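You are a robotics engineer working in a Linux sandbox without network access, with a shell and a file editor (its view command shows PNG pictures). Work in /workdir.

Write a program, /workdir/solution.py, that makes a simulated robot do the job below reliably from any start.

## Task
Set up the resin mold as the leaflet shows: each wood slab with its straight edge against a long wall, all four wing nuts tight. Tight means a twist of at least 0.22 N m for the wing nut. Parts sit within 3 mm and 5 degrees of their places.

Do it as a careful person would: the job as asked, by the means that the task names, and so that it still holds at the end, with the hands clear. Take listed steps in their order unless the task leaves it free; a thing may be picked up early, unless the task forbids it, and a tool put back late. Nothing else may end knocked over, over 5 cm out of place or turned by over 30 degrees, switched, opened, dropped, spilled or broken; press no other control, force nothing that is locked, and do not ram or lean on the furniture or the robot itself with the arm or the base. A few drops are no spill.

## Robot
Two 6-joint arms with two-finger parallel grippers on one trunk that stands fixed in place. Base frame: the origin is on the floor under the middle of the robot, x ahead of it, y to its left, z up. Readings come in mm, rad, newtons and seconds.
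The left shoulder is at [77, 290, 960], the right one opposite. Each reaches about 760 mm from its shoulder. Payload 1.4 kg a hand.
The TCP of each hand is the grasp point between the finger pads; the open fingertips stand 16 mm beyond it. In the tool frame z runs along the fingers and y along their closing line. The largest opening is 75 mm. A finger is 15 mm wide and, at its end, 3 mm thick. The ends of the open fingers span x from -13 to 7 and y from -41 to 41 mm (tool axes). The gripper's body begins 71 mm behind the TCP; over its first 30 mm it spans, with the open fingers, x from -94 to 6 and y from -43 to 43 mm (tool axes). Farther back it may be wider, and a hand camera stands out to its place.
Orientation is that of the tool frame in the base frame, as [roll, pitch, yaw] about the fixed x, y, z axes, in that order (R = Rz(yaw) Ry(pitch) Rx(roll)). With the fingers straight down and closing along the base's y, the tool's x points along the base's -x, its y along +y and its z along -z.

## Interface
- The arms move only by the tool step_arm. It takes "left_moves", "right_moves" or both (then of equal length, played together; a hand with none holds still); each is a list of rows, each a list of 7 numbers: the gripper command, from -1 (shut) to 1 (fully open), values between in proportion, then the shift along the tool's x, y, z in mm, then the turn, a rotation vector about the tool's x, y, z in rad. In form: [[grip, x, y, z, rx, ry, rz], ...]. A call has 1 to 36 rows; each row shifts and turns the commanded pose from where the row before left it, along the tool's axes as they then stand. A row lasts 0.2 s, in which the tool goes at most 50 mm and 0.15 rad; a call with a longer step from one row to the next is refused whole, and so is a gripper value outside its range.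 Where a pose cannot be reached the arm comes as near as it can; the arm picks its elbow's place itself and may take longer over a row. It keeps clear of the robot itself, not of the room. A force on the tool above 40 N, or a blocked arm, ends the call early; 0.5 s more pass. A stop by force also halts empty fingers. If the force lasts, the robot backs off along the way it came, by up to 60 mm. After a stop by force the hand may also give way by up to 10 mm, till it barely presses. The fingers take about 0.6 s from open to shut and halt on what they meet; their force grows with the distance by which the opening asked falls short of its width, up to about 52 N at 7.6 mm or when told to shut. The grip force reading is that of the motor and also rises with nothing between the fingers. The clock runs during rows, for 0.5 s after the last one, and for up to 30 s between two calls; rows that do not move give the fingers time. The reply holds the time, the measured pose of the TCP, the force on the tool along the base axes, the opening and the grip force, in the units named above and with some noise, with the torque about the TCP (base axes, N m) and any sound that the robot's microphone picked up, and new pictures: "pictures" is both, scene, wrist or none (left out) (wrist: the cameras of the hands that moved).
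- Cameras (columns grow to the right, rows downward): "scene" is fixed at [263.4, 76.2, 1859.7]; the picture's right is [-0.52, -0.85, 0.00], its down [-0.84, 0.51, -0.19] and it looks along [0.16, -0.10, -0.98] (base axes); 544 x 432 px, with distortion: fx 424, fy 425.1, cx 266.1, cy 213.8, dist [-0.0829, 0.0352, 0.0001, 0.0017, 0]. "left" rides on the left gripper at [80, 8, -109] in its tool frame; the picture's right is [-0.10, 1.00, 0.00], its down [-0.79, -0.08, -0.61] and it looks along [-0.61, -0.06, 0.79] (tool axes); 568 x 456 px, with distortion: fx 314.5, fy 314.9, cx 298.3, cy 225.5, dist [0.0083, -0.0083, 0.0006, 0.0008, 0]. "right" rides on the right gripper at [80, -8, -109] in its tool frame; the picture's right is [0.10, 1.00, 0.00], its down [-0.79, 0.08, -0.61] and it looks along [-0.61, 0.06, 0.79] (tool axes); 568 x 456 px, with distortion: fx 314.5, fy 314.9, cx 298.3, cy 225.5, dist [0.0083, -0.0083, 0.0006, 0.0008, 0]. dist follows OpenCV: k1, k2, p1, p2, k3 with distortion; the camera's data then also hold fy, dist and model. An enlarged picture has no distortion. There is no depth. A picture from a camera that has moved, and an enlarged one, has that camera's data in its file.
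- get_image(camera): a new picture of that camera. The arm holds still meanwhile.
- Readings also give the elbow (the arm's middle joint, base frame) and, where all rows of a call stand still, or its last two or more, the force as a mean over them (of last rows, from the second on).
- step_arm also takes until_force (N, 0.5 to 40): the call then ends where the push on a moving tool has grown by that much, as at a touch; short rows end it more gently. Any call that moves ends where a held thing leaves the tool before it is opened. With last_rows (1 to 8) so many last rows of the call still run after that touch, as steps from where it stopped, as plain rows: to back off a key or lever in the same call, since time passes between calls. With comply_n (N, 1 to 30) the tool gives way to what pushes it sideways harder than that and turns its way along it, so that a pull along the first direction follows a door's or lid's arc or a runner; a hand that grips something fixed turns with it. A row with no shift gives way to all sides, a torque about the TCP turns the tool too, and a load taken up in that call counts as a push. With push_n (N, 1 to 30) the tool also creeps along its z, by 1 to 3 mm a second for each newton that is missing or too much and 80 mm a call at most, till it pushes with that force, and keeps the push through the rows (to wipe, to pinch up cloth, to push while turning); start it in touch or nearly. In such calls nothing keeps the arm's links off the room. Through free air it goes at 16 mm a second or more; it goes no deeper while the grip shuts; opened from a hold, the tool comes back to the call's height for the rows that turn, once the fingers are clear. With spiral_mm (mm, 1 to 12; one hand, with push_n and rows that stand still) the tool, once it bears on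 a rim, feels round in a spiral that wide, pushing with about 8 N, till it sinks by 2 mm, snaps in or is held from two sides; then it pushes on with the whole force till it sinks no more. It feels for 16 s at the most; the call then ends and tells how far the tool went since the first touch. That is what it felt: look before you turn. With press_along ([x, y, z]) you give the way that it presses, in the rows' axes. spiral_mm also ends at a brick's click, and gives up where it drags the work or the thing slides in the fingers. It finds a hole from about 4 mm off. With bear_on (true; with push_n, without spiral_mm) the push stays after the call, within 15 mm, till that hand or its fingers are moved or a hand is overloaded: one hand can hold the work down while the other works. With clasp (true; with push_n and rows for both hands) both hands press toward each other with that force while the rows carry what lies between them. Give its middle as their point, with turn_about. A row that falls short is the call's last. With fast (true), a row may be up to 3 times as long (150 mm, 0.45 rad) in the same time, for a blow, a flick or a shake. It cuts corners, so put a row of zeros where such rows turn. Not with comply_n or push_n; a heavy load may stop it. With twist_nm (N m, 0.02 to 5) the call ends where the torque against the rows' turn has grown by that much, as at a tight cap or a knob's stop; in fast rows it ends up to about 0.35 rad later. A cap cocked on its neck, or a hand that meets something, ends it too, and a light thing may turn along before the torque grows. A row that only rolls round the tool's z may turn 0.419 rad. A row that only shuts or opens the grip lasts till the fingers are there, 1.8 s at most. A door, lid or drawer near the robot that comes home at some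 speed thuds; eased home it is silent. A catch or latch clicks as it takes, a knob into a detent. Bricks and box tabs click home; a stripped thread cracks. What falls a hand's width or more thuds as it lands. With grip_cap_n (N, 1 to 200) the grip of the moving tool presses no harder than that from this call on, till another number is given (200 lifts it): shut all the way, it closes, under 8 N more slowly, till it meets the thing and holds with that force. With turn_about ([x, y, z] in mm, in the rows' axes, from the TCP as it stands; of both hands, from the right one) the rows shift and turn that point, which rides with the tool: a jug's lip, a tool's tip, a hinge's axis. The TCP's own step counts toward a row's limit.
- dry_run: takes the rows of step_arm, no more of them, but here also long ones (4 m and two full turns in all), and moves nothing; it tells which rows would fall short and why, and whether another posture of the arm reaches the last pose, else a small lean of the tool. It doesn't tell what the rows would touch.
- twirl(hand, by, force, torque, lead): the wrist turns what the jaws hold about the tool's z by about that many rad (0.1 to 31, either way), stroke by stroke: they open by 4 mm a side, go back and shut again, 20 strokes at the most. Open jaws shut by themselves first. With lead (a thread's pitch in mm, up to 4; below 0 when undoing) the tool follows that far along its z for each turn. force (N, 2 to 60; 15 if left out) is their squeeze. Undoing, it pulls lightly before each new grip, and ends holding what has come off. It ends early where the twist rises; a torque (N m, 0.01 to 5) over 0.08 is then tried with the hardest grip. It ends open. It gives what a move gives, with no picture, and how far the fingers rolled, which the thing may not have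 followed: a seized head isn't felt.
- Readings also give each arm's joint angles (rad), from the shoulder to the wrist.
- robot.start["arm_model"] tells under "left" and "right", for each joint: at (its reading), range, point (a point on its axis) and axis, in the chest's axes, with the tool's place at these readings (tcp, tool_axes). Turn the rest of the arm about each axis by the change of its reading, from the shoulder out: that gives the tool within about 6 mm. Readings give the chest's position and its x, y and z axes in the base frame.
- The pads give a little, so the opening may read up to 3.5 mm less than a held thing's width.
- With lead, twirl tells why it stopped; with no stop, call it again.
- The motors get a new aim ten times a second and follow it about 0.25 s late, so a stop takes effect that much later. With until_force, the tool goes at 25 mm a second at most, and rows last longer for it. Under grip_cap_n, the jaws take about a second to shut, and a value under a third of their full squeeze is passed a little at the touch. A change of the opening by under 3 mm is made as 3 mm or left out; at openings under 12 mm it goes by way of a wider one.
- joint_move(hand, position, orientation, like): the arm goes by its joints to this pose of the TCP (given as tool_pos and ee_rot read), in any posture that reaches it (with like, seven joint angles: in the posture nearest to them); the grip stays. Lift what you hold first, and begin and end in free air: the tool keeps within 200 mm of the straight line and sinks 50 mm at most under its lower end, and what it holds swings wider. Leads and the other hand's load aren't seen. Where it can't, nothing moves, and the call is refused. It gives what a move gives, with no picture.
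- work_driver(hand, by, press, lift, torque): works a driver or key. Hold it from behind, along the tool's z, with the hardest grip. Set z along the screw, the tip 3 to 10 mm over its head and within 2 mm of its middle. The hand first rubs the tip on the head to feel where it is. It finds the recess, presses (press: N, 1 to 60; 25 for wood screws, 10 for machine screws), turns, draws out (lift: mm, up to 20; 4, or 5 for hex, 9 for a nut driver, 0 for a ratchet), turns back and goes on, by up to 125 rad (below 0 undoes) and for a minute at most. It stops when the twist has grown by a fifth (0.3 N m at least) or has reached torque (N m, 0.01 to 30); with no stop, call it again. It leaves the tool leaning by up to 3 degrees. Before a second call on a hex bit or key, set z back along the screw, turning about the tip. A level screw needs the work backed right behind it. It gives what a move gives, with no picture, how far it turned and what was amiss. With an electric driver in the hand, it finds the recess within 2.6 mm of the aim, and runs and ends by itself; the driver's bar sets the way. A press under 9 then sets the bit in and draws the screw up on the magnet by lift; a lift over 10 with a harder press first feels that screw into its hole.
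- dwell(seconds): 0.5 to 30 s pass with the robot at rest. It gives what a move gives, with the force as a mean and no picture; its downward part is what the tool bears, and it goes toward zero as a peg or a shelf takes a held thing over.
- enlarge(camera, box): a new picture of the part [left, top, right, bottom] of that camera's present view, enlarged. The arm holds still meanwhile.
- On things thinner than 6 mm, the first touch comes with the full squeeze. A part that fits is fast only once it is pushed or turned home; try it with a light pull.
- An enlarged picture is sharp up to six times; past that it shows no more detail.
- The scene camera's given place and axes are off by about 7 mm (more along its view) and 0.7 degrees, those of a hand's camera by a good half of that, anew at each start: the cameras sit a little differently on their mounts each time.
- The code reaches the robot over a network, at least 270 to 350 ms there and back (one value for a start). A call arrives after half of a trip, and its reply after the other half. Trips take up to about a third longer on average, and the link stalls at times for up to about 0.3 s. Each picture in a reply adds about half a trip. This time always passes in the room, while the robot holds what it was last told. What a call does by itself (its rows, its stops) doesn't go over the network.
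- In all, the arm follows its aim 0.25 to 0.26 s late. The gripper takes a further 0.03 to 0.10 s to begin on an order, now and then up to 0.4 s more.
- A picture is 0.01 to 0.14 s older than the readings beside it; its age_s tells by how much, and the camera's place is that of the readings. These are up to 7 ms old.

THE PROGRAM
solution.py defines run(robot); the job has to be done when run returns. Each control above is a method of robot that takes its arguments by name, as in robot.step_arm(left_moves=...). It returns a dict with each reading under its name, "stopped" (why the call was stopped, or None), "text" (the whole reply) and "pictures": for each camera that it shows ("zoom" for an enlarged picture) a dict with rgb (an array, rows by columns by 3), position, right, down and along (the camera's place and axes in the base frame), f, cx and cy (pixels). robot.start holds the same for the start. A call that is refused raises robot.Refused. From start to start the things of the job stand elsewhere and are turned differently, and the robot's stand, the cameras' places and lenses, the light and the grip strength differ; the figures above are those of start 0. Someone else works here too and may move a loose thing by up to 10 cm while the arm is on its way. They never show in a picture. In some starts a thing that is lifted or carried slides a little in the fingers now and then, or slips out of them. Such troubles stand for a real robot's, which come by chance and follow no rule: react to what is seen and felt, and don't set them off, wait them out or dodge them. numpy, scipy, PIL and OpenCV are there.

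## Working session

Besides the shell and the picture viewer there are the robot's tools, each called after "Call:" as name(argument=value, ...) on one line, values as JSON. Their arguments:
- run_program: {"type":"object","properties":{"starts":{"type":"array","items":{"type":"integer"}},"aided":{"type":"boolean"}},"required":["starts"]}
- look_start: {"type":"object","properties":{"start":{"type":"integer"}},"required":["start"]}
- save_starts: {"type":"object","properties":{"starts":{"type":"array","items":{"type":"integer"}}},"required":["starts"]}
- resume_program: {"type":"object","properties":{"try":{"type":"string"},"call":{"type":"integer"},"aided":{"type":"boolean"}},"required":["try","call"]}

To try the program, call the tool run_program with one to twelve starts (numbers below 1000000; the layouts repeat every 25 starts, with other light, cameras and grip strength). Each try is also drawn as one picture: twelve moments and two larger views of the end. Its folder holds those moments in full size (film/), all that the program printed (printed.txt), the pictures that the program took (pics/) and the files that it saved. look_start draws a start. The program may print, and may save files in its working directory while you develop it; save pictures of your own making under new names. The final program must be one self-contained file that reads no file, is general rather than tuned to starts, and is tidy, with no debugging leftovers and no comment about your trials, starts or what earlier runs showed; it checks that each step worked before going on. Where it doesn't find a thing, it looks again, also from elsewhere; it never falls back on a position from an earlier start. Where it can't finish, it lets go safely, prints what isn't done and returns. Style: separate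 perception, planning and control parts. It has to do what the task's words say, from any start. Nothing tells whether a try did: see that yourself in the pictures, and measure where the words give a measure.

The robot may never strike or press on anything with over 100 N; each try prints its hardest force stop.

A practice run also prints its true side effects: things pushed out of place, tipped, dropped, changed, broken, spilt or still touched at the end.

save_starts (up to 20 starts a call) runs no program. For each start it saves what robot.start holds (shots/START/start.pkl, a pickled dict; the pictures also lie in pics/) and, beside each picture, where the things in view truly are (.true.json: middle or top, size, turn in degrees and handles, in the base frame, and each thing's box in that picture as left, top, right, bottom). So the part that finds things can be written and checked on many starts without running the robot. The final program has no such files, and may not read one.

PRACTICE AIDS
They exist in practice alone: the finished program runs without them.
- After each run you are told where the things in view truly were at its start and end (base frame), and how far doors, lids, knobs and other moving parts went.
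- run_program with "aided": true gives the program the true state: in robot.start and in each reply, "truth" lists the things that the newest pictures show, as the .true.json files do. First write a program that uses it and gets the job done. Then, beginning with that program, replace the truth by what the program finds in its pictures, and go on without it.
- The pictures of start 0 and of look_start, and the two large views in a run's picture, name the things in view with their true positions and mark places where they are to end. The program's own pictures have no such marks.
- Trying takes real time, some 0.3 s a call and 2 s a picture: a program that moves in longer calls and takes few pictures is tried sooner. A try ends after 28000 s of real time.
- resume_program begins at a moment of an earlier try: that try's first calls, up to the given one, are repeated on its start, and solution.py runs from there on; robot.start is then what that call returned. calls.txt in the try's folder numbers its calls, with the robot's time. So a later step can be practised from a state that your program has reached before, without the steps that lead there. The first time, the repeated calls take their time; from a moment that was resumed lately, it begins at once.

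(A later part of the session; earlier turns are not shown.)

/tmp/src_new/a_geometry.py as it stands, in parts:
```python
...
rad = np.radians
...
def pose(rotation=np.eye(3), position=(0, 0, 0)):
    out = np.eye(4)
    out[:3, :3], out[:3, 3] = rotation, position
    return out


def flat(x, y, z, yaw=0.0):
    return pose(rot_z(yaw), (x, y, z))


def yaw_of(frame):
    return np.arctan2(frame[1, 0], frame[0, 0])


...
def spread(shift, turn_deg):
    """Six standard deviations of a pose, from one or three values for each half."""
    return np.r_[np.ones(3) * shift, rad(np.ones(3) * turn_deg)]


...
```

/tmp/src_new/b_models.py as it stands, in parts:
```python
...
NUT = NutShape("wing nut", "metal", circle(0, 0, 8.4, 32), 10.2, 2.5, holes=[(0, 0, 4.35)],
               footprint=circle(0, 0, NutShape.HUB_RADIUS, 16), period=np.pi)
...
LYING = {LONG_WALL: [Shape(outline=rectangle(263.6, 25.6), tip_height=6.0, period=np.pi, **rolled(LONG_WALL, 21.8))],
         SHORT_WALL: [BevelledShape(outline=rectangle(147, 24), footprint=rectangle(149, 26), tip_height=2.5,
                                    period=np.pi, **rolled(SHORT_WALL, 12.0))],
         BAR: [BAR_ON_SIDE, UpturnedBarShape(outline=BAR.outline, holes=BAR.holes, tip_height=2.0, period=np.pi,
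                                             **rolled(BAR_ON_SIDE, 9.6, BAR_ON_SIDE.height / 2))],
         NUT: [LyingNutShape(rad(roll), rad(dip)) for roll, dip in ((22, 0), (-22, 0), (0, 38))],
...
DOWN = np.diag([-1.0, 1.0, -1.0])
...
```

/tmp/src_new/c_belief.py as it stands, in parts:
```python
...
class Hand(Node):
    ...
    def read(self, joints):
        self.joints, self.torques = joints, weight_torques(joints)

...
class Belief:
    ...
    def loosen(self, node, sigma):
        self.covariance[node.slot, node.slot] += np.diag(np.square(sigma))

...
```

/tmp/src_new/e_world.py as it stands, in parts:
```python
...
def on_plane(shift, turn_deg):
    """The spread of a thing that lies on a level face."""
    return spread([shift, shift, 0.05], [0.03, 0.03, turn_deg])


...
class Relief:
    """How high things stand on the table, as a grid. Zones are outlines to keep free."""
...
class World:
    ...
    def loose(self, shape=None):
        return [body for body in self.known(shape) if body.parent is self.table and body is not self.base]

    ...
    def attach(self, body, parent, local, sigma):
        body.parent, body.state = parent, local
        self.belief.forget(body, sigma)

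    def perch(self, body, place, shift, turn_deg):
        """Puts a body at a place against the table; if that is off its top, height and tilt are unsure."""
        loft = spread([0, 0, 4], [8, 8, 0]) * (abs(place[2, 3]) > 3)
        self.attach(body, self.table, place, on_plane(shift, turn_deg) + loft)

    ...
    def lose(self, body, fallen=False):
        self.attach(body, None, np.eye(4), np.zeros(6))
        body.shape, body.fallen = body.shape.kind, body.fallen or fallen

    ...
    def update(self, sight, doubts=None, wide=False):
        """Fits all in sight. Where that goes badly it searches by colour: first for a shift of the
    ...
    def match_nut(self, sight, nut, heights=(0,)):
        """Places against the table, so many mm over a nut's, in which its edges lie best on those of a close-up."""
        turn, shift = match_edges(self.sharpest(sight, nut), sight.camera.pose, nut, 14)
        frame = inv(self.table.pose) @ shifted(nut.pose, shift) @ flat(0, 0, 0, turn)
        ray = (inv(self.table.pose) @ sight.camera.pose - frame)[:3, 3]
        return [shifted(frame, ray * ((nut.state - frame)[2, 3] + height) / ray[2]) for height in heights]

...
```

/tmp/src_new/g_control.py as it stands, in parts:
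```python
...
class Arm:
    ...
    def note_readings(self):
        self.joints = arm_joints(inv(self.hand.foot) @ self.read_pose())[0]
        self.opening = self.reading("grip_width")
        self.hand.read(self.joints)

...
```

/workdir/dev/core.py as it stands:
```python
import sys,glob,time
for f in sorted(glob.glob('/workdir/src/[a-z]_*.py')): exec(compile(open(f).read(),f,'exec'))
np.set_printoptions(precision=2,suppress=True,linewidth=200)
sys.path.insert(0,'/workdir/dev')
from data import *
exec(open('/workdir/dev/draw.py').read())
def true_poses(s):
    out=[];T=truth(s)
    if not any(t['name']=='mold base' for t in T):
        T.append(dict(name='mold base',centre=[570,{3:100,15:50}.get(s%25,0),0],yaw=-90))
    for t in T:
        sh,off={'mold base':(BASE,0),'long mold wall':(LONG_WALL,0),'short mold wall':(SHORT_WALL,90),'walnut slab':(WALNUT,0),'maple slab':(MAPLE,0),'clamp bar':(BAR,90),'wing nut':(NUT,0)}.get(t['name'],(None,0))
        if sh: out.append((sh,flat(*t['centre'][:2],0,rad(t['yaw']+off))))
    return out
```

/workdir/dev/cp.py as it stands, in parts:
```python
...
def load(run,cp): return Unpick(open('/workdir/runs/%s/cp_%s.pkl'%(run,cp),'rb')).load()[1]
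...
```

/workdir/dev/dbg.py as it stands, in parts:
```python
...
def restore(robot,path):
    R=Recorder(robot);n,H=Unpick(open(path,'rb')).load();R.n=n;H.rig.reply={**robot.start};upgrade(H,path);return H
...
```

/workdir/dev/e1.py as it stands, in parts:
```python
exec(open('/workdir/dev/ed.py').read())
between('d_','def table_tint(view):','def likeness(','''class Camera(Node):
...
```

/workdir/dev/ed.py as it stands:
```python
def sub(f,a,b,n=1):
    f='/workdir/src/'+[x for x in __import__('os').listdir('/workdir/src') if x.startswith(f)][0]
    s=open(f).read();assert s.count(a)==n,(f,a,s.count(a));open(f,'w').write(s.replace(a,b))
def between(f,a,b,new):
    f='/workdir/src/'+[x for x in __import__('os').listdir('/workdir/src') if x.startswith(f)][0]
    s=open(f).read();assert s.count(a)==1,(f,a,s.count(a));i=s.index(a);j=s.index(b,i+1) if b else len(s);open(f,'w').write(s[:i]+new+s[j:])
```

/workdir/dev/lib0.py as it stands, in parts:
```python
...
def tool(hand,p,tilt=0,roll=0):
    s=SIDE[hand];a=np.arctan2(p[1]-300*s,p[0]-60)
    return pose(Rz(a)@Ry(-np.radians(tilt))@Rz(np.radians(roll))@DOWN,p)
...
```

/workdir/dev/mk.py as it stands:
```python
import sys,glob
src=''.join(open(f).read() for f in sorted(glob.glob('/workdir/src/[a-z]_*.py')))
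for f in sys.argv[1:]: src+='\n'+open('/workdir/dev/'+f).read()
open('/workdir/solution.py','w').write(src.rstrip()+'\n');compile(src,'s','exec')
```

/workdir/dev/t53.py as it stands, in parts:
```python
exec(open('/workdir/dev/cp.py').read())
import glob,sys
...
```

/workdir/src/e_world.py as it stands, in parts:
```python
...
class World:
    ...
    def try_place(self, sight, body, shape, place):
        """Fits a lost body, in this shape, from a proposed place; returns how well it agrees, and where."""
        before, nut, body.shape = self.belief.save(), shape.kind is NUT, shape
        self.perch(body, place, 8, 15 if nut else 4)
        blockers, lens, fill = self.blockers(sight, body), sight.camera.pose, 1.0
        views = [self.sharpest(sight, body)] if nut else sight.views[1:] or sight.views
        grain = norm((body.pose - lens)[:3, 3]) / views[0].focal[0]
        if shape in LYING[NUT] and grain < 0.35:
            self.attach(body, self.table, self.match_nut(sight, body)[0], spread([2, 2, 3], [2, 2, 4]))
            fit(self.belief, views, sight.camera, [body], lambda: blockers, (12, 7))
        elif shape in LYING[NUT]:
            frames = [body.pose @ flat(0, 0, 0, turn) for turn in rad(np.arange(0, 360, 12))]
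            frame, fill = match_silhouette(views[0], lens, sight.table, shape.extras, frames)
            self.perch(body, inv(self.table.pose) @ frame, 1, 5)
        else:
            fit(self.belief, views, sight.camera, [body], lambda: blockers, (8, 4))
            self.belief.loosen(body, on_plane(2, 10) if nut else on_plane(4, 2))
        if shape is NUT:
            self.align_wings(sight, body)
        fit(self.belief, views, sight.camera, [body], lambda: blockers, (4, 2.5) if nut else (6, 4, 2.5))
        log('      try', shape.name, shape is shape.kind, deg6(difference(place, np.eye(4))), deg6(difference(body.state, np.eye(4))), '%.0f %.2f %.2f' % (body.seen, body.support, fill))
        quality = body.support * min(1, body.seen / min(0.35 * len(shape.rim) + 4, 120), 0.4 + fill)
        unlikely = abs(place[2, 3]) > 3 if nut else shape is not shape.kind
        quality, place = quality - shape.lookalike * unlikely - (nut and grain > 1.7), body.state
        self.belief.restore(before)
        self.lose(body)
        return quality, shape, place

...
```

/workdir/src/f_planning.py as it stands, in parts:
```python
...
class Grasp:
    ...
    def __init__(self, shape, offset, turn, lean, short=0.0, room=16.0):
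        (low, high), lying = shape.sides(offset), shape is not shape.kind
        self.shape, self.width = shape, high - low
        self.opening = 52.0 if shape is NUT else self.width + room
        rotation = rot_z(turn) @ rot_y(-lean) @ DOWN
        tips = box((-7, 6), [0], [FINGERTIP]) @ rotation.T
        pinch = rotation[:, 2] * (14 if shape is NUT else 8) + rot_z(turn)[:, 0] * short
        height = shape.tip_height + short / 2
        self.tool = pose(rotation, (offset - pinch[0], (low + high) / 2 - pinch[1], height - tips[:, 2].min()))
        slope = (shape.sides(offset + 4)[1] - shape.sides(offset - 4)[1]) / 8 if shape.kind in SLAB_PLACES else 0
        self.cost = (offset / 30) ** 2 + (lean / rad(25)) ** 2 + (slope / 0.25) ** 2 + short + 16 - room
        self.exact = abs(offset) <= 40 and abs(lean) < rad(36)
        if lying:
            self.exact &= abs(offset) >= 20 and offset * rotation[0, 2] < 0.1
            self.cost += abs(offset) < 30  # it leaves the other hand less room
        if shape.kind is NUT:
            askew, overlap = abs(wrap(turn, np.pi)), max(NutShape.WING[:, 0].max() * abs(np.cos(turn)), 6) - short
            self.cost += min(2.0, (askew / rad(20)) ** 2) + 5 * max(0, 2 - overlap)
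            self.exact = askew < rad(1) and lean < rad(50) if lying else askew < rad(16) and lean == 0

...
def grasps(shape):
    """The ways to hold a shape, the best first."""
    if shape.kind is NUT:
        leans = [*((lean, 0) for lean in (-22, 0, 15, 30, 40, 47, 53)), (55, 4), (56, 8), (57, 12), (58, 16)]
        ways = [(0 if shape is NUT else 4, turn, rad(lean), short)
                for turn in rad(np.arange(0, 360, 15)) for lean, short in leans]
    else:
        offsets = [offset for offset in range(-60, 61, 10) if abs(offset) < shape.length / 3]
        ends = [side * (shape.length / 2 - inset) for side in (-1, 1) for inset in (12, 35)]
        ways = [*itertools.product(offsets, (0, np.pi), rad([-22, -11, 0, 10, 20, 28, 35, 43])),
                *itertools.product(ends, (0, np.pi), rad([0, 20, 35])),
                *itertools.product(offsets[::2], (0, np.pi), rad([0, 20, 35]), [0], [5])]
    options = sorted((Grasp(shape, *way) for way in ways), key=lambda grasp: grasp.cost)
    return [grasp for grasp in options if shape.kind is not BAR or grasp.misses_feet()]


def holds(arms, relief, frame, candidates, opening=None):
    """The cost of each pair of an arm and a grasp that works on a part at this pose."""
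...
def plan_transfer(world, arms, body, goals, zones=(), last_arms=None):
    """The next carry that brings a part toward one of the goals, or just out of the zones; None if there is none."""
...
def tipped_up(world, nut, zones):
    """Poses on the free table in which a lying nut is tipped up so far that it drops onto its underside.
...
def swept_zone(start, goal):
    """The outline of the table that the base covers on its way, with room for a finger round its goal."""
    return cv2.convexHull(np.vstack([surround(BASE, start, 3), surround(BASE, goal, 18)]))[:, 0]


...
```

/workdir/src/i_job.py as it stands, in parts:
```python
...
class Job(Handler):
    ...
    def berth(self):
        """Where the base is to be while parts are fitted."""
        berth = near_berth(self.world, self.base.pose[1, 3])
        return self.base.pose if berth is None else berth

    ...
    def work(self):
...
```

Call:
resume_program(try="048_start159", call=442)

```text
start 159: the program ran to its end; ended at 1796 s after 120 calls; force stops 0; side effects: none; picture: runs/051_start159/film.png
truly, at the start (base frame, mm): long mold wall middle [565.0, 259.0, 753.0], turned 2.0 degrees; short mold wall middle [387.0, 249.0, 753.0], turned 7.0 degrees; walnut slab middle [490.0, -152.0, 749.0], turned 5.0 degrees; clamp bar middle [461.0, 549.0, 749.0], turned -99.0 degrees; long mold wall middle [609.0, 315.0, 753.0], turned 3.0 degrees; short mold wall middle [373.0, 73.0, 753.0], turned -11.0 degrees; maple slab middle [612.0, -244.0, 749.0], turned 1.0 degrees; clamp bar middle [617.0, 412.0, 749.0], turned -121.0 degrees; wing nut middle [397.0, -333.0, 750.0], turned 25.0 degrees; wing nut middle [563.0, -307.0, 750.0], turned 160.0 degrees; wing nut middle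 [509.0, -408.0, 750.0], turned 56.0 degrees; wing nut middle [617.0, -415.0, 750.0], turned 107.0 degrees; mold base middle [570.0, 50.0, 772.0], turned -90.0 degrees
truly, at the end (base frame, mm): long mold wall middle [340.0, 293.0, 768.0], turned -90.0 degrees; short mold wall middle [421.0, 177.0, 768.0], turned -90.0 degrees; walnut slab middle [376.0, 291.0, 764.0], turned -90.0 degrees; clamp bar middle [422.0, 355.0, 782.0], turned -90.0 degrees; long mold wall middle [503.0, 293.0, 768.0], turned 90.0 degrees; short mold wall middle [423.0, 409.0, 768.0], turned -90.0 degrees; maple slab middle [469.0, 292.0, 764.0], turned 90.0 degrees; clamp bar middle [422.0, 233.0, 782.0], turned -90.0 degrees; wing nut middle [341.0, 354.0, 801.0], turned 62.0 degrees; wing nut middle [471.0, -313.0, 748.0], turned -45.0 degrees; wing nut middle [434.0, 102.0, 750.0], turned -165.0 degrees; wing nut middle [341.0, 234.0, 801.0], turned -140.0 degrees; mold base middle [422.0, 294.0, 772.0], turned -90.0 degrees
```

```bash
cd /workdir && cp dev/final_048.py solution.py; grep -v "try wing" runs/051_start159/log.txt | cut -c1-150 | head -120
```

```text
365    found wing nut False 0.89 [514.4 112.6   0.    0.    0.  -12.6] False
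365    found wing nut False 0.80 [514.1 112.    0.    0.    0.   -0.9] True
365    found wing nut True 0.73 [514.5 119.7  -0.    0.    0.  157. ] True
365 survey lost ['wing nut']
369 survey lost ['wing nut']
370    look l 259 0.94 
371    look l 915 0.95 
372    look l 416 0.99 
373    look l 0 0.00 
374    look l 461 0.97 
375    look l 805 0.96 cla 22 0.55
376    look l 756 0.97 
377    look l 210 0.96 cla 13 0.62
379    look r 270 0.93 cla 8 0.36
380    look r 0 0.00 
381    look r 0 0.00 
382    look r 0 0.00 
383    look r 58 0.89 
383    found wing nut True 0.68 [ 474.5 -307.8   -0.    -0.    -0.   135.3] False
383 STATE upright [ 474.5 -307.8   -0.    -0.    -0.   135.3]
383 STATE 1 [514.4 111.7   0.    0.    0.  -12.6]
383 checkpoint c383
383 plan wing nut left False 5.4 [514.4 111.7] [474.  85.]
386    look l 661 0.92 
389   over [ 0.4 -0.7  3.  -0.1 -0.3 -0.1]
390   lower [-0.1  0.1 -2.5  0.2  0.2 -0.1]
391   shut 14.4 36.0
392    look l 352 0.74 win 119 0.25
392   held [-2.6 -0.1  0.  -0.  -0.  -0. ]
393    look l 288 0.67 win 119 0.22
395   down [ 0.1  0.   0.7  0.1  0.  -0.1]
399    look l 607 0.26 win 455 0.01
402    look l 605 0.26 win 455 0.02
402    found wing nut False 0.71 [475.  123.    1.9  -0.3   1.9 143.5] False
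402 STATE upright [ 474.5 -307.8   -0.    -0.    -0.   135.3]
402 STATE 1 [475.1 123.1   1.9  -0.3   1.9 143.5]
402 checkpoint c402
402 plan wing nut left False 5.5 [475.1 123.1] [474.  85.]
404    look l 827 0.91 map 42 0.41
405   over [-0.2  0.1 -0.4  0.2  0.2  0.2]
406   lower [ 0.7  0.2 -0.5  0.1  0.1 -0.1]
407   shut 11.3 36.0
408    look l 412 0.84 map 50 0.59 win 65 0.30
408   held [-1.2  0.   1.3  0.  -0.3 -0. ]
409    look l 335 0.79 win 65 0.18
412   down [-0.9  1.3  5.6  0.1  0.2  0.1]
416    look l 625 0.44 win 417 0.17
419    look l 626 0.50 win 415 0.26
419   MISSING ['wing nut']
419    found wing nut False 0.86 [ 483.9   76.9   -0.1    1.3   -1.1 -102.7] False
419    found wing nut False 0.90 [ 484.8   77.1   -1.5    1.7   -1.8 -103.1] False
419 STATE upright [ 474.5 -307.8   -0.    -0.    -0.   135.3]
419 STATE 1 [ 484.9   77.2   -1.5    1.7   -1.8 -103. ]
419 checkpoint c419
419 plan wing nut right False 19.9 [484.9  77.2] [474.  85.]
422    look r 871 0.89 
424   over [-0.1  0.1  2.9  0.2 -0.1 -0. ]
425   lower [ 2.   0.7  0.8  0.3 -0.5 -0.1]
426   shut 9.4 36.0
427    look r 323 0.81 lon 16 0.54 win 62 0.54
427   held [ 0.5  0.1 -0.6  0.   0.3 -0. ]
428    look r 471 0.78 lon 25 0.55 lon 7 0.47 cla 100 0.54 win 63 0.45
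430   down [-0.5 -2.1 -2.9 -0.4  0.4 -0.5]
434    look r 1021 0.65 lon 17 0.40 win 428 0.31
434    found wing nut False 0.93 [ 465.4   89.2    0.1    0.6   -2.7 -137.4] False
434 STATE upright [ 474.5 -307.8   -0.    -0.    -0.   135.3]
434 STATE 1 [ 465.4   89.6    0.1    0.6   -2.7 -137.4]
434 checkpoint c434
434 plan wing nut left False 7.2 [465.4  89.6] [452.  85.]
437    look l 537 0.94 
440   over [-0.6  1.  -0.6  0.  -0.1  0. ]
441   lower [-0.9 -0.3 -0.8  0.1  0.4 -0.1]
442   shut 12.5 36.0
443    look l 250 0.66 win 125 0.32
443   held [ 0.  -0.   1.5 -0.   0.5 -0. ]
444    look l 304 0.60 win 53 0.53 win 123 0.25
446    look l 305 0.61 win 53 0.50 win 123 0.27
448   down [-0.8  2.2  0.2  0.2  0.3 -0.1]
452    look l 598 0.39 win 52 0.57 win 418 0.19
455    look l 592 0.40 win 51 0.55 win 414 0.20
455    found wing nut False 0.74 [ 444.3   79.4   -0.9   -1.8    1.8 -122. ] False
455 STATE upright [ 476.  -307.1   -0.    -0.    -0.   135.5]
455 STATE 0 [ 444.3   79.4   -0.9   -1.8    1.8 -121.9]
455 checkpoint c455
455 plan wing nut right False 13.7 [444.3  79.4] [452.  85.]
458    look r 973 0.89 
460   over [-1.1  0.7  0.4 -0.  -0.  -0. ]
461   lower [-0.8  0.6  0.3  0.2 -0.2 -0. ]
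462   shut 16.8 36.0
463    text: stopped in row 5 (right hand): the held thing left the tool; the commanded pose is now the measured one
463 MISHAP the right arm was stopped: stopped in row 5 (right hand): the held thing left the tool; the commanded pose is now the measured one
464   ALERT dropped wing nut [445.1  79.5 762.5]
472 survey lost ['wing nut']
476 survey lost ['wing nut']
477    look l 168 0.93 
477    found wing nut True 0.86 [437.9 103.5  -0.    0.    0.   15. ] False
477 STATE upright [ 476.4 -307.7   -0.    -0.     0.   136.1]
477 STATE upright [437.9 103.5  -0.    0.    0.   15. ]
481 checkpoint end
```

```bash
cd /workdir && cat > dev/t54.py <<'EOF'
exec(open('/workdir/dev/cp.py').read())
log=lambda *a:None
def desc(g):
    R=g.tool[:3,:3]@DOWN;return 'turn %.0f lean %.0f cost %.1f'%(np.degrees(np.arctan2(-R[0,1],R[1,1])),np.degrees(np.arcsin(R[2,0])),g.cost)
for cp in sys.argv[2:]:
    H=load(sys.argv[1],cp);W=H.world;nut=[n for n in W.loose(NUT) if n.shape is not NUT][0];zone=swept_zone(H.base.pose,H.berth())
    t0=time.time();goals=tipped_up(W,nut,[zone]);p=plan_transfer(W,H.arms,nut,goals,[zone])
    print(cp,LYING[NUT].index(nut.shape),nut.pose[:2,3],'yaw %.0f'%np.degrees(yaw_of(nut.pose)),p.arm.name,p.final,'%.1f'%p.cost,desc(p.grasp),'->',p.place[:2,3],'yaw %.0f'%np.degrees(yaw_of(p.place)),'%.0fs'%(time.time()-t0))
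    ex=[g for g in grasps(nut.shape) if g.exact];ends={}
    for goal in goals: ends.update(holds(H.arms,Relief(W,[nut]),goal,ex,release_opening))
    print('   ends',[(a.name[0],desc(g)) for a,g in ends])
    for name,at in (('here',nut.pose),('stop',p.place)):
        R=Relief(W,[nut]);print('  ',name,' '.join('%d:%s'%(y,''.join(sorted({a.name[0] for a,g in holds(H.arms,R,flat(*at[:2,3],W.level,rad(y)),[g for a,g in ends]) if (a,g) in ends}))) for y in range(-180,180,15)))
EOF
timeout 570 python dev/t54.py 051_start159 c383 c402 c419 c434 c455; cd runs/051_start159/ov; ls | tr '\n' ' '
```

```text
c383 1 [514.4 111.7] yaw -13 left False 5.4 turn -0 lean 15 cost 1.4 -> [474.  85.] yaw -113 10s
   ends [('l', 'turn -0 lean -22 cost 1.8'), ('r', 'turn -0 lean -22 cost 1.8'), ('l', 'turn 180 lean 40 cost 3.6'), ('l', 'turn 180 lean 47 cost 4.6'), ('r', 'turn 180 lean 40 cost 3.6'), ('r', 'turn 180 lean 47 cost 4.6')]
   here -180:lr -165:lr -150:lr -135:lr -120:lr -105:lr -90:r -75: -60: -45: -30: -15: 0: 15: 30: 45: 60: 75:l 90: 105: 120: 135: 150: 165:
   stop -180:lr -165:lr -150:lr -135:lr -120:lr -105:lr -90:r -75:r -60: -45: -30: -15: 0: 15: 30: 45: 60: 75: 90: 105: 120: 135: 150: 165:lr
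c402 1 [475.1 123.1] yaw 144 left False 5.5 turn 165 lean 0 cost 1.6 -> [474.  85.] yaw -135 12s
   ends [('l', 'turn -0 lean -22 cost 1.8'), ('r', 'turn -0 lean -22 cost 1.8'), ('l', 'turn 180 lean 40 cost 3.6'), ('l', 'turn 180 lean 47 cost 4.6'), ('r', 'turn 180 lean 40 cost 3.6'), ('r', 'turn 180 lean 47 cost 4.6')]
   here -180: -165:lr -150:lr -135:lr -120:lr -105:lr -90:lr -75:r -60: -45: -30: -15: 0: 15: 30: 45: 60: 75: 90: 105: 120: 135: 150: 165:
   stop -180:lr -165:lr -150:lr -135:lr -120:lr -105:lr -90:r -75:r -60: -45: -30: -15: 0: 15: 30: 45: 60: 75: 90: 105: 120: 135: 150: 165:lr
c419 1 [484.9  77.2] yaw -103 right False 19.9 turn -150 lean 56 cost 16.0 -> [474.  85.] yaw -135 7s
   ends [('l', 'turn -0 lean -22 cost 1.8'), ('r', 'turn -0 lean -22 cost 1.8'), ('l', 'turn 180 lean 40 cost 3.6'), ('l', 'turn 180 lean 47 cost 4.6'), ('r', 'turn 180 lean 40 cost 3.6'), ('r', 'turn 180 lean 47 cost 4.6')]
   here -180:lr -165:lr -150:lr -135:lr -120:lr -105:lr -90:r -75:r -60: -45: -30: -15: 0: 15: 30: 45: 60:l 75: 90: 105: 120: 135: 150: 165:lr
   stop -180:lr -165:lr -150:lr -135:lr -120:lr -105:lr -90:r -75:r -60: -45: -30: -15: 0: 15: 30: 45: 60: 75: 90: 105: 120: 135: 150: 165:lr
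c434 1 [465.4  89.6] yaw -137 left False 7.2 turn 75 lean 15 cost 3.4 -> [452.  85.] yaw -113 8s
   ends [('l', 'turn -0 lean -22 cost 1.8'), ('r', 'turn -0 lean -22 cost 1.8'), ('l', 'turn 180 lean 40 cost 3.6'), ('l', 'turn 180 lean 47 cost 4.6'), ('r', 'turn 180 lean 40 cost 3.6'), ('r', 'turn 180 lean 47 cost 4.6')]
   here -180:lr -165:lr -150:lr -135:lr -120:lr -105:lr -90:r -75:r -60: -45: -30: -15: 0: 15: 30: 45: 60: 75: 90: 105: 120: 135: 150: 165:lr
   stop -180:lr -165:lr -150:lr -135:lr -120:lr -105:lr -90:lr -75:r -60:r -45: -30: -15: 0: 15: 30: 45: 60: 75: 90: 105: 120: 135: 150: 165:lr
c455 0 [444.3  79.4] yaw -122 right False 13.7 turn 180 lean 55 cost 9.9 -> [452.  85.] yaw -135 11s
   ends [('l', 'turn -0 lean -22 cost 1.8'), ('r', 'turn -0 lean -22 cost 1.8'), ('l', 'turn 180 lean 40 cost 3.6'), ('l', 'turn 180 lean 47 cost 4.6'), ('r', 'turn 180 lean 40 cost 3.6'), ('r', 'turn 180 lean 47 cost 4.6')]
   here -180:lr -165:lr -150:lr -135:lr -120:lr -105:lr -90:lr -75:r -60:r -45: -30: -15: 0: 15: 30: 45: 60: 75: 90: 105: 120: 135: 150: 165:lr
   stop -180:lr -165:lr -150:lr -135:lr -120:lr -105:lr -90:lr -75:r -60:r -45: -30: -15: 0: 15: 30: 45: 60: 75: 90: 105: 120: 135: 150: 165:lr
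370.jpg 371.jpg 372.jpg 373.jpg 374.jpg 375.jpg 376.jpg 377.jpg 379.jpg 380.jpg 381.jpg 382.jpg 383.jpg 386.jpg 392.jpg 393.jpg 399.jpg 402.jpg 404.jpg 408.jpg 409.jpg 416.jpg 419.jpg 422.jpg 427.jpg 428.jpg 434.jpg 437.jpg 443.jpg 444.jpg 446.jpg 452.jpg 455.jpg 458.jpg 477.jpg 
```

```bash
cd /workdir && for f in $(grep -l "shut .* 36.0" runs/*/log.txt); do echo "== $f"; grep -B8 -A1 "shut .* 36.0" $f | grep -E "plan|lower|shut|found|MISHAP|held" | cut -c1-100 | awk '{printf "%s | ", $0} /held|MISHAP/{print ""}'; done; cd runs/051_start159/ov; python - <<'EOF'
import cv2,numpy as np
ims=[]
for n in (386,392,402,404,408,419):
    im=cv2.imread('%d.jpg'%n);ims.append(cv2.putText(im[150:700,300:900].copy(),str(n),(5,25),0,0.8,(0,255,255),2))
cv2.imwrite('/workdir/view/n3.png',np.vstack([np.hstack(ims[:3]),np.hstack(ims[3:])]))
EOF
```

```text
== runs/026_start13/log.txt
 79 plan wing nut right True 0.8 [ 381.2 -191.3] [ 372. -190.] |  83   lower [ 0.2  0.5  0.7 -0.  -0.2  0.1] |  84   shut 35.9 36.0 | == runs/027_start13/log.txt
 82 plan wing nut right True 0.8 [ 380.5 -190.5] [ 372. -190.] |  87   lower [-2.2 -1.9 -0.3 -0.2  0.9 -0.1] |  88   shut 35.2 36.0 | == runs/030_start3/log.txt
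 44    found short wall True 0.94 [399.2 -63.9  -0.    0.    0.    0.3] False |  44 plan wing nut right True 2.6 [ 531.7 -289.4] [ 564. -315.] |  49   lower [ 1.3  0.1  0.5 -0.2  0.1 -0.3] |  50   shut 0.0 36.0 |  50 MISHAP the fingers did not close on the wing nut | 
== runs/033_start100/log.txt
419    found wing nut False 0.95 [ 685.5 -279.1   -0.    -0.     0.  -165.5] False | 419 plan wing nut right True 2.9 [ 685.6 -279.7] [ 558. -290.] | 424   lower [ 0.1  0.5 -1.  -0.1 -0.1  0. ] | 425   shut 15.9 36.0 | == runs/033_start111/log.txt
457    found wing nut False 0.65 [ 450.2 -207.7    1.1    3.     1.8   29.2] False | 461   lower [-15.5  -3.7   1.   -1.3   6.   -0.3] | 462   shut 0.0 36.0 | 462 MISHAP the fingers did not close on the wing nut | 
471    found wing nut False 0.83 [ 446.7 -222.    -0.    -0.     0.    34.4] False | 471 plan wing nut right True 2.4 [ 446.3 -220.7] [ 444. -215.] | 477   lower [-14.6  -4.2   1.2  -0.6   1.6  -0.7] | 478   shut 0.0 36.0 | 478 MISHAP the fingers did not close on the wing nut | 
487    found wing nut False 0.97 [ 445.9 -225.4    0.     0.    -0.    21.5] False | 487 plan wing nut right True 3.7 [ 445.6 -225.7] [ 444. -215.] | 493   lower [46.2  9.5  2.4 -1.3  4.7 -0.1] | 494   shut 0.0 36.0 | 494 MISHAP the fingers did not close on the wing nut | 
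503    found wing nut False 1.00 [ 463.4 -227.4    0.     0.     0.    23.4] False | 503 plan wing nut right False 4.6 [ 463.6 -227.4] [ 466. -215.] | 510   lower [-39.7 -10.    1.3  -0.3   0.7  -0. ] | 511   shut 0.0 36.0 | 511 MISHAP the fingers did not close on the wing nut | 
== runs/038_start111/log.txt
454 plan wing nut right False 2.9 [ 453.2 -207.2] [ 444. -215.] | 459   lower [-0.5 -1.  -0.5  0.  -0.1 -0.2] | 460   shut 35.6 36.0 | == runs/049_start159/log.txt
441 plan wing nut right True 3.6 [ 394.5 -148.8] [ 386. -140.] | 447   lower [-2.1 -0.8 -0.7 -0.1  0.4  0.1] | 448   shut 15.6 36.0 | == runs/050_start159/log.txt
455    found wing nut False 0.94 [514.3 112.6  -0.    0.   -0.  -13. ] False | 455 plan wing nut left False 5.9 [514.3 112. ] [496.  85.] | 460   lower [-1.1  0.2 -1.4  0.1  0.1 -0.1] | 461   shut 9.8 36.0 | 462    text: stopped in row 5 (left hand): the held thing left the tool; the commanded pose is now t | 
== runs/051_start159/log.txt
383    found wing nut True 0.68 [ 474.5 -307.8   -0.    -0.    -0.   135.3] False | 383 plan wing nut left False 5.4 [514.4 111.7] [474.  85.] | 390   lower [-0.1  0.1 -2.5  0.2  0.2 -0.1] | 391   shut 14.4 36.0 | 402    found wing nut False 0.71 [475.  123.    1.9  -0.3   1.9 143.5] False | 402 plan wing nut left False 5.5 [475.1 123.1] [474.  85.] | 406   lower [ 0.7  0.2 -0.5  0.1  0.1 -0.1] | 407   shut 11.3 36.0 | 419    found wing nut False 0.90 [ 484.8   77.1   -1.5    1.7   -1.8 -103.1] False | 419 plan wing nut right False 19.9 [484.9  77.2] [474.  85.] | 425   lower [ 2.   0.7  0.8  0.3 -0.5 -0.1] | 426   shut 9.4 36.0 | 434    found wing nut False 0.93 [ 465.4   89.2    0.1    0.6   -2.7 -137.4] False | 434 plan wing nut left False 7.2 [465.4  89.6] [452.  85.] | 441   lower [-0.9 -0.3 -0.8  0.1  0.4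 -0.1] | 442   shut 12.5 36.0 | 455    found wing nut False 0.74 [ 444.3   79.4   -0.9   -1.8    1.8 -122. ] False | 455 plan wing nut right False 13.7 [444.3  79.4] [452.  85.] | 461   lower [-0.8  0.6  0.3  0.2 -0.2 -0. ] | 462   shut 16.8 36.0 | 463    text: stopped in row 5 (right hand): the held thing left the tool; the commanded pose is now  | 
```

View /workdir/view/n3.png

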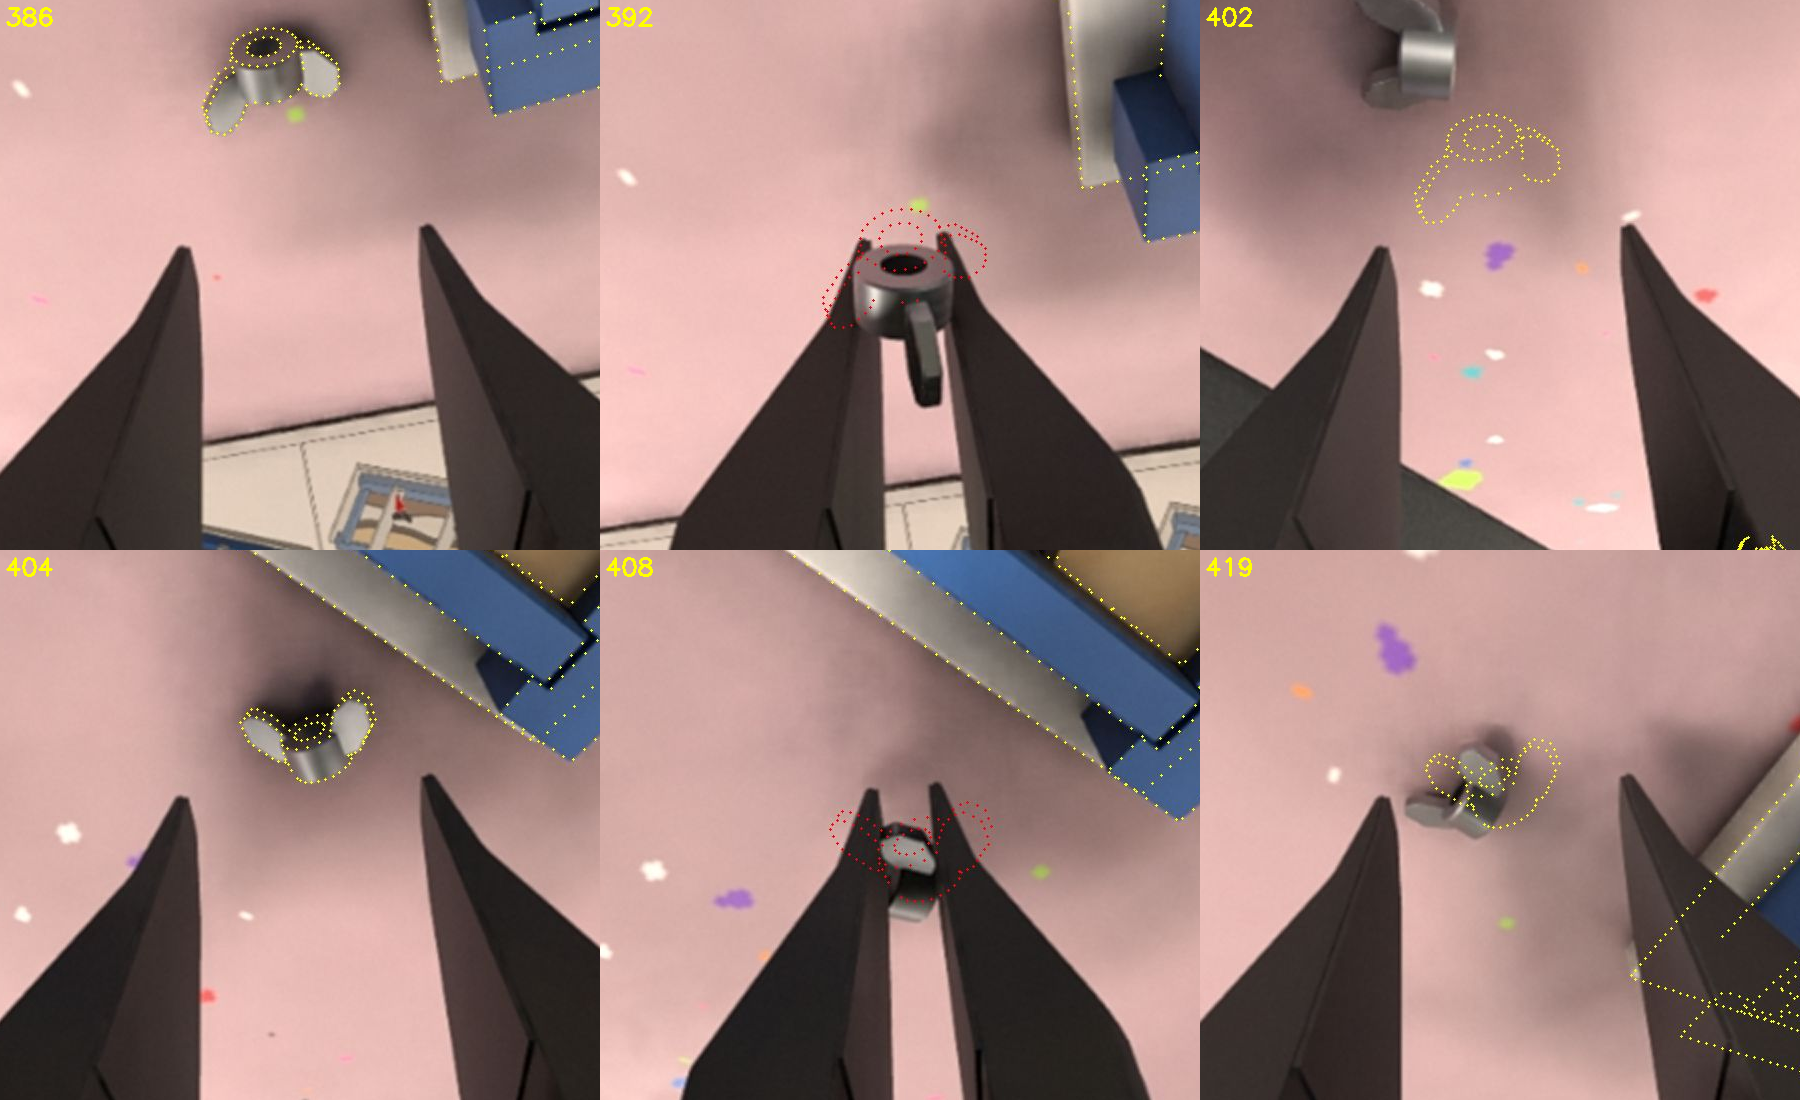

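```bash
cd /workdir && cat > /tmp/e.py <<'EOF'
exec(open('/workdir/dev/ed.py').read())
sub('e_','''            self.attach(body, self.table, self.match_nut(sight, body)[0], spread([2, 2, 3], [2, 2, 4]))
''','''            self.perch(body, self.match_nut(sight, body)[0], 2, 4)
''')
sub('f_','''            self.cost += min(2.0, (askew / rad(20)) ** 2) + 5 * max(0, 2 - overlap)
''','''            unsteady = 2 * (np.pi / 2 - askew) if lying else askew  # a lying nut rolls unless held along its axis
            self.cost += min(2 + 2 * lying, (unsteady / rad(20)) ** 2) + 5 * max(0, 2 - overlap)
''')
sub('f_','''        ways = [(0 if shape is NUT else 4, turn, rad(lean), short)
''','''        ways = [(0 if shape is NUT else 4 * np.cos(2 * turn), turn, rad(lean), short)
''')
EOF
python /tmp/e.py; (timeout 500 python dev/t51.py > /tmp/t51.txt &) ; timeout 500 python dev/t54.py 051_start159 c383 c402 | grep -v "^   "; sleep 200; cat /tmp/t51.txt
```

```text
c383 1 [514.4 111.7] yaw -13 left False 9.2 turn -90 lean 0 cost 1.0 -> [452.  60.] yaw 158 18s
c402 1 [475.1 123.1] yaw 144 left False 9.0 turn 90 lean 0 cost 1.0 -> [452.  85.] yaw -113 15s
483_zoom 2  | 0.97 ok   0.97 | 0.97 ok   0.97 | 0.47 ok   0.97 | 0.39 ok   0.97
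504_zoom 2  | 0.96 ok   0.96 | 0.45 ok   0.97 | 0.50 ok   0.96 | 0.39 ok   0.96
512_zoom 2  | 0.96 ok   0.96 | 0.96 ok   0.96 | 0.96 ok   0.96 | 0.43 ok   0.96
546_zoom 2  | 0.97 ok   0.97 | 0.85 ok   0.85 | 0.46 ok   0.97 | 0.63 ok   0.99
582_zoom 2  | 0.95 ok   0.95 | 0.58 ok   0.97 | 0.39 ok   0.95 | 0.30 ok   0.95
612_zoom 2  | 0.94 ok   0.94 | 0.94 ok   0.94 | 0.33 ok   0.93 | 0.39 ok   0.97
645_zoom 2  | 0.95 ok   0.95 | 0.90 ok   0.90 | 0.42 ok   0.97 | 0.33 ok   0.95
674_zoom 2  | 0.97 ok   0.97 | 0.41 ok   0.97 | 0.44 ok   0.97 | 0.66 ok   0.97
711_zoom 2  | 0.97 ok   0.97 | 0.97 ok   0.97 | 0.42 ok   0.96 | 0.55 ok   0.96
```

```bash
cd /workdir && cat > dev/_res.py <<'EOF'
def run(robot):
    H=restore(robot,'/workdir/runs/049_start159/cp_13.pkl');W=H.world
    for a in H.arms:
        a.note_readings();a.aim=a.joints+a.sag;a.stuck=np.zeros(6);a.parked=True;a.order=a.opening
    for nut in W.loose(NUT): W.lose(nut,fallen=True)
    W.belief.loosen(W.base,on_plane(10,3))
    H.work()
EOF
python dev/mk.py dbg.py _res.py; tail -2 /tmp/t51.txt
```

```text
729_zoom 0  | 0.94 ok   0.94 | 0.92 ok   0.92 | 0.59 ok   0.93 | 0.67 ok   0.92
40 of 40 time 6.178549063205719
```

Call:
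resume_program(try="048_start159", call=442)

```text
start 159: the program ran to its end; ended at 2275 s after 279 calls; force stops 0; side effects: none; picture: runs/052_start159/film.png
truly, at the start (base frame, mm): long mold wall middle [565.0, 259.0, 753.0], turned 2.0 degrees; short mold wall middle [387.0, 249.0, 753.0], turned 7.0 degrees; walnut slab middle [490.0, -152.0, 749.0], turned 5.0 degrees; clamp bar middle [461.0, 549.0, 749.0], turned -99.0 degrees; long mold wall middle [609.0, 315.0, 753.0], turned 3.0 degrees; short mold wall middle [373.0, 73.0, 753.0], turned -11.0 degrees; maple slab middle [612.0, -244.0, 749.0], turned 1.0 degrees; clamp bar middle [617.0, 412.0, 749.0], turned -121.0 degrees; wing nut middle [397.0, -333.0, 750.0], turned 25.0 degrees; wing nut middle [563.0, -307.0, 750.0], turned 160.0 degrees; wing nut middle [509.0, -408.0, 750.0], turned 56.0 degrees; wing nut middle [617.0, -415.0, 750.0], turned 107.0 degrees; mold base middle [570.0, 50.0, 772.0], turned -90.0 degrees
truly, at the end (base frame, mm): long mold wall middle [484.0, 51.0, 768.0], turned -91.0 degrees; short mold wall middle [564.0, -66.0, 768.0], turned -91.0 degrees; walnut slab middle [519.0, 49.0, 764.0], turned -91.0 degrees; clamp bar middle [567.0, 112.0, 782.0], turned -91.0 degrees; long mold wall middle [648.0, 50.0, 768.0], turned 89.0 degrees; short mold wall middle [568.0, 167.0, 768.0], turned -90.0 degrees; maple slab middle [613.0, 50.0, 764.0], turned 89.0 degrees; clamp bar middle [566.0, -10.0, 782.0], turned -91.0 degrees; wing nut middle [485.0, 112.0, 801.0], turned 62.0 degrees; wing nut middle [647.0, 110.0, 801.0], turned 62.0 degrees; wing nut middle [646.0, -10.0, 801.0], turned -134.0 degrees; wing nut middle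 [484.0, -8.0, 801.0], turned -140.0 degrees
```

```bash
cd /workdir && cp dev/final_048.py solution.py; grep -E "STEP|plan|found|MISHAP|shut|survey|MISSING|down|ALERT" runs/052_start159/log.txt | cut -c1-130 | head -120
```

```text
361 STEP 13 a wing nut
365    found wing nut False 0.89 [514.4 112.6   0.    0.    0.  -12.6] False
365    found wing nut False 0.80 [514.1 112.    0.    0.    0.   -0.9] True
365    found wing nut True 0.73 [514.5 119.7  -0.    0.    0.  157. ] True
365 survey lost ['wing nut']
369 survey lost ['wing nut']
380    found wing nut False 0.66 [ 475.1 -309.4    0.     0.     0.    43.4] False
380 plan wing nut right True 5.0 [ 475.1 -309.4] [ 474. -315.]
385   shut 36.7 36.0
389   down [-2.3 -0.2  0.1 -0.1  0.6  0.2]
396    found wing nut False 0.83 [ 475.  -314.2   -0.5    1.7   -1.4  -66.8] False
396 plan wing nut right False 21.7 [ 474.6 -313.1] [ 474. -315.]
401   shut 19.5 36.0
407   down [ 0.1 -0.2 -0.  -0.1  0.   0.1]
414    found wing nut False 0.84 [ 472.4 -315.5   -0.8    1.8    1.3   96.2] False
414 plan wing nut right False 17.7 [ 471.2 -316.7] [ 474. -315.]
421   shut 10.1 36.0
425   down [-1.2 -0.1 -1.4  0.2  0.2  0. ]
429 plan wing nut right True 5.8 [ 475.  -315.7] [ 474. -315.]
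434   shut 0.0 36.0
434 MISHAP the fingers did not close on the wing nut
442    found wing nut False 0.92 [ 450.6 -340.8    0.     0.     0.   113. ] False
442 survey lost []
442 plan wing nut right True 7.6 [ 450.7 -340.7] [ 452. -340.]
448   shut 15.6 36.0
456   down [-2.8  1.  -2.5 -0.1  0.5  0.3]
463    found wing nut True 0.85 [ 437.4 -362.4    0.    -0.    -0.  -130.6] False
463 plan wing nut right False 3.4 [ 437.5 -362.5] [364. -40.]
469   shut 16.8 17.8
473   down [-0.7 -1.5  0.1 -0.3  0.  -0. ]
477 plan wing nut left True 0.1 [362.8 -42.8] [505.5 355. ]
485   shut 16.8 17.8
528 STEP 14 a wing nut
528 plan wing nut left False 11.0 [514.3 111.9] [452.  60.]
533   shut 14.4 36.0
539   down [-0.1  0.3  0.  -0.2  0.3  0.2]
543    found wing nut False 0.87 [449.1  58.   -0.    0.    0.  135.4] False
543 plan wing nut left False 10.6 [449.2  58.2] [452.  60.]
548   shut 13.7 36.0
552   down [-1.7  1.2  0.   0.2  0.3  0.1]
559    found wing nut False 0.76 [451.3  62.9   0.    0.    0.  168.9] False
559 plan wing nut left True 7.6 [451.3  62.9] [430.  60.]
566   shut 15.6 36.0
573   down [ 0.6 -0.2  3.6  0.1 -0.2 -0. ]
577    found wing nut True 0.85 [419.6  51.6   0.   -0.   -0.   19.4] False
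577 plan wing nut left True 0.0 [419.7  51.6] [506.  235.2]
582   shut 16.8 17.8
624 STEP 15 putting the mold back
```

```bash
cd /workdir && grep -v "try wing" runs/052_start159/log.txt | awk '$1>=380 && $1<=463' | cut -c1-120; cd runs/052_start159/ov; ls | tr '\n' ' ' | cut -c1-300; python - <<'EOF'
import cv2,numpy as np,glob
ims=[]
for f in sorted(glob.glob('*.jpg')):
    n=int(f[:3])
    if 382<=n<=463:
        im=cv2.imread(f);ims.append(cv2.putText(cv2.resize(im[100:600,330:830],(340,340)),str(n),(5,25),0,0.8,(0,255,255),2))
while len(ims)%5: ims.append(0*ims[0])
cv2.imwrite('/workdir/view/n4.png',np.vstack([np.hstack(ims[i:i+5]) for i in range(0,len(ims),5)]))
EOF
```

```text
380    look r 0 0.00 
380    found wing nut False 0.66 [ 475.1 -309.4    0.     0.     0.    43.4] False
380 plan wing nut right True 5.0 [ 475.1 -309.4] [ 474. -315.]
382    look r 457 0.96 map 8 0.11
383   over [ 0.7  1.  -0.9  0.   0.1 -0.2]
384   lower [-0.7 -0.2 -1.6  0.1  0.1  0.1]
385   shut 36.7 36.0
386    look r 231 0.92 
386   held [ 0.3  0.   1.  -0.1 -0.6  0.2]
387    look r 113 0.84 
389   down [-2.3 -0.2  0.1 -0.1  0.6  0.2]
393    look r 399 0.32 win 399 0.32
396    look r 399 0.31 win 399 0.31
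396    found wing nut False 0.83 [ 475.  -314.2   -0.5    1.7   -1.4  -66.8] False
396 plan wing nut right False 21.7 [ 474.6 -313.1] [ 474. -315.]
398    look r 432 0.96 
399   over [1.2 0.3 1.  0.1 0.1 0. ]
400   lower [-3.4 -0.1 -2.2 -0.1  0.6  0. ]
401   shut 19.5 36.0
402    look r 110 0.38 win 110 0.38
404    look r 110 0.35 win 110 0.35
404   held [ 1.6 -0.1  0.2 -0.1 -0.1  0. ]
405    look r 409 0.69 mol 52 0.15 win 110 0.49
407   down [ 0.1 -0.2 -0.  -0.1  0.   0.1]
411    look r 729 0.53 mol 51 0.12 win 430 0.36
414    look r 723 0.53 mol 51 0.09 win 423 0.38
414    found wing nut False 0.84 [ 472.4 -315.5   -0.8    1.8    1.3   96.2] False
414 plan wing nut right False 17.7 [ 471.2 -316.7] [ 474. -315.]
416    look r 448 0.89 
419   over [-3.6  1.1 -3.3  0.3  0.8  0.2]
420   lower [-1.4 -0.4  0.2 -0.2  0.4 -0.1]
421   shut 10.1 36.0
422    look r 84 0.94 
422   held [ 3.4  0.5 -2.   0.2  3.6  0. ]
423    look r 85 0.94 
425   down [-1.2 -0.1 -1.4  0.2  0.2  0. ]
429    look r 441 0.77 
429 plan wing nut right True 5.8 [ 475.  -315.7] [ 474. -315.]
431    look r 423 0.92 
432   over [-1.1 -0.4 -0.4 -0.1  0.   0.2]
433   lower [ 1.1  0.4  0.2 -0.  -0.2  0.2]
434   shut 0.0 36.0
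434 MISHAP the fingers did not close on the wing nut
442    found wing nut False 0.92 [ 450.6 -340.8    0.     0.     0.   113. ] False
442 survey lost []
442 plan wing nut right True 7.6 [ 450.7 -340.7] [ 452. -340.]
444    look r 438 0.97 
446   over [ 0.1  1.   0.7  0.1  0.  -0. ]
447   lower [ 1.6  0.8  0.3  0.1 -0.3 -0. ]
448   shut 15.6 36.0
449    look r 73 0.23 win 73 0.23
451    look r 73 0.20 win 73 0.20
451   held [ 0.5  0.  -0.   0.  -0.2  0. ]
452    look r 70 0.44 win 70 0.44
454    look r 69 0.37 win 69 0.37
456   down [-2.8  1.  -2.5 -0.1  0.5  0.3]
460    look r 326 0.23 win 326 0.23
463    look r 326 0.26 win 326 0.26
463    found wing nut True 0.85 [ 437.4 -362.4    0.    -0.    -0.  -130.6] False
463 plan wing nut right False 3.4 [ 437.5 -362.5] [364. -40.]
370.jpg 371.jpg 372.jpg 373.jpg 374.jpg 375.jpg 376.jpg 377.jpg 379.jpg 380.jpg 382.jpg 386.jpg 387.jpg 393.jpg 396.jpg 398.jpg 402.jpg 404.jpg 405.jpg 411.jpg 414.jpg 416.jpg 422.jpg 423.jpg 429.jpg 431.jpg 444.jpg 449.jpg 451.jpg 452.jpg 454.jpg 460.jpg 463.jpg 465.jpg 470.jpg 471.jpg 477.jpg 480.
```

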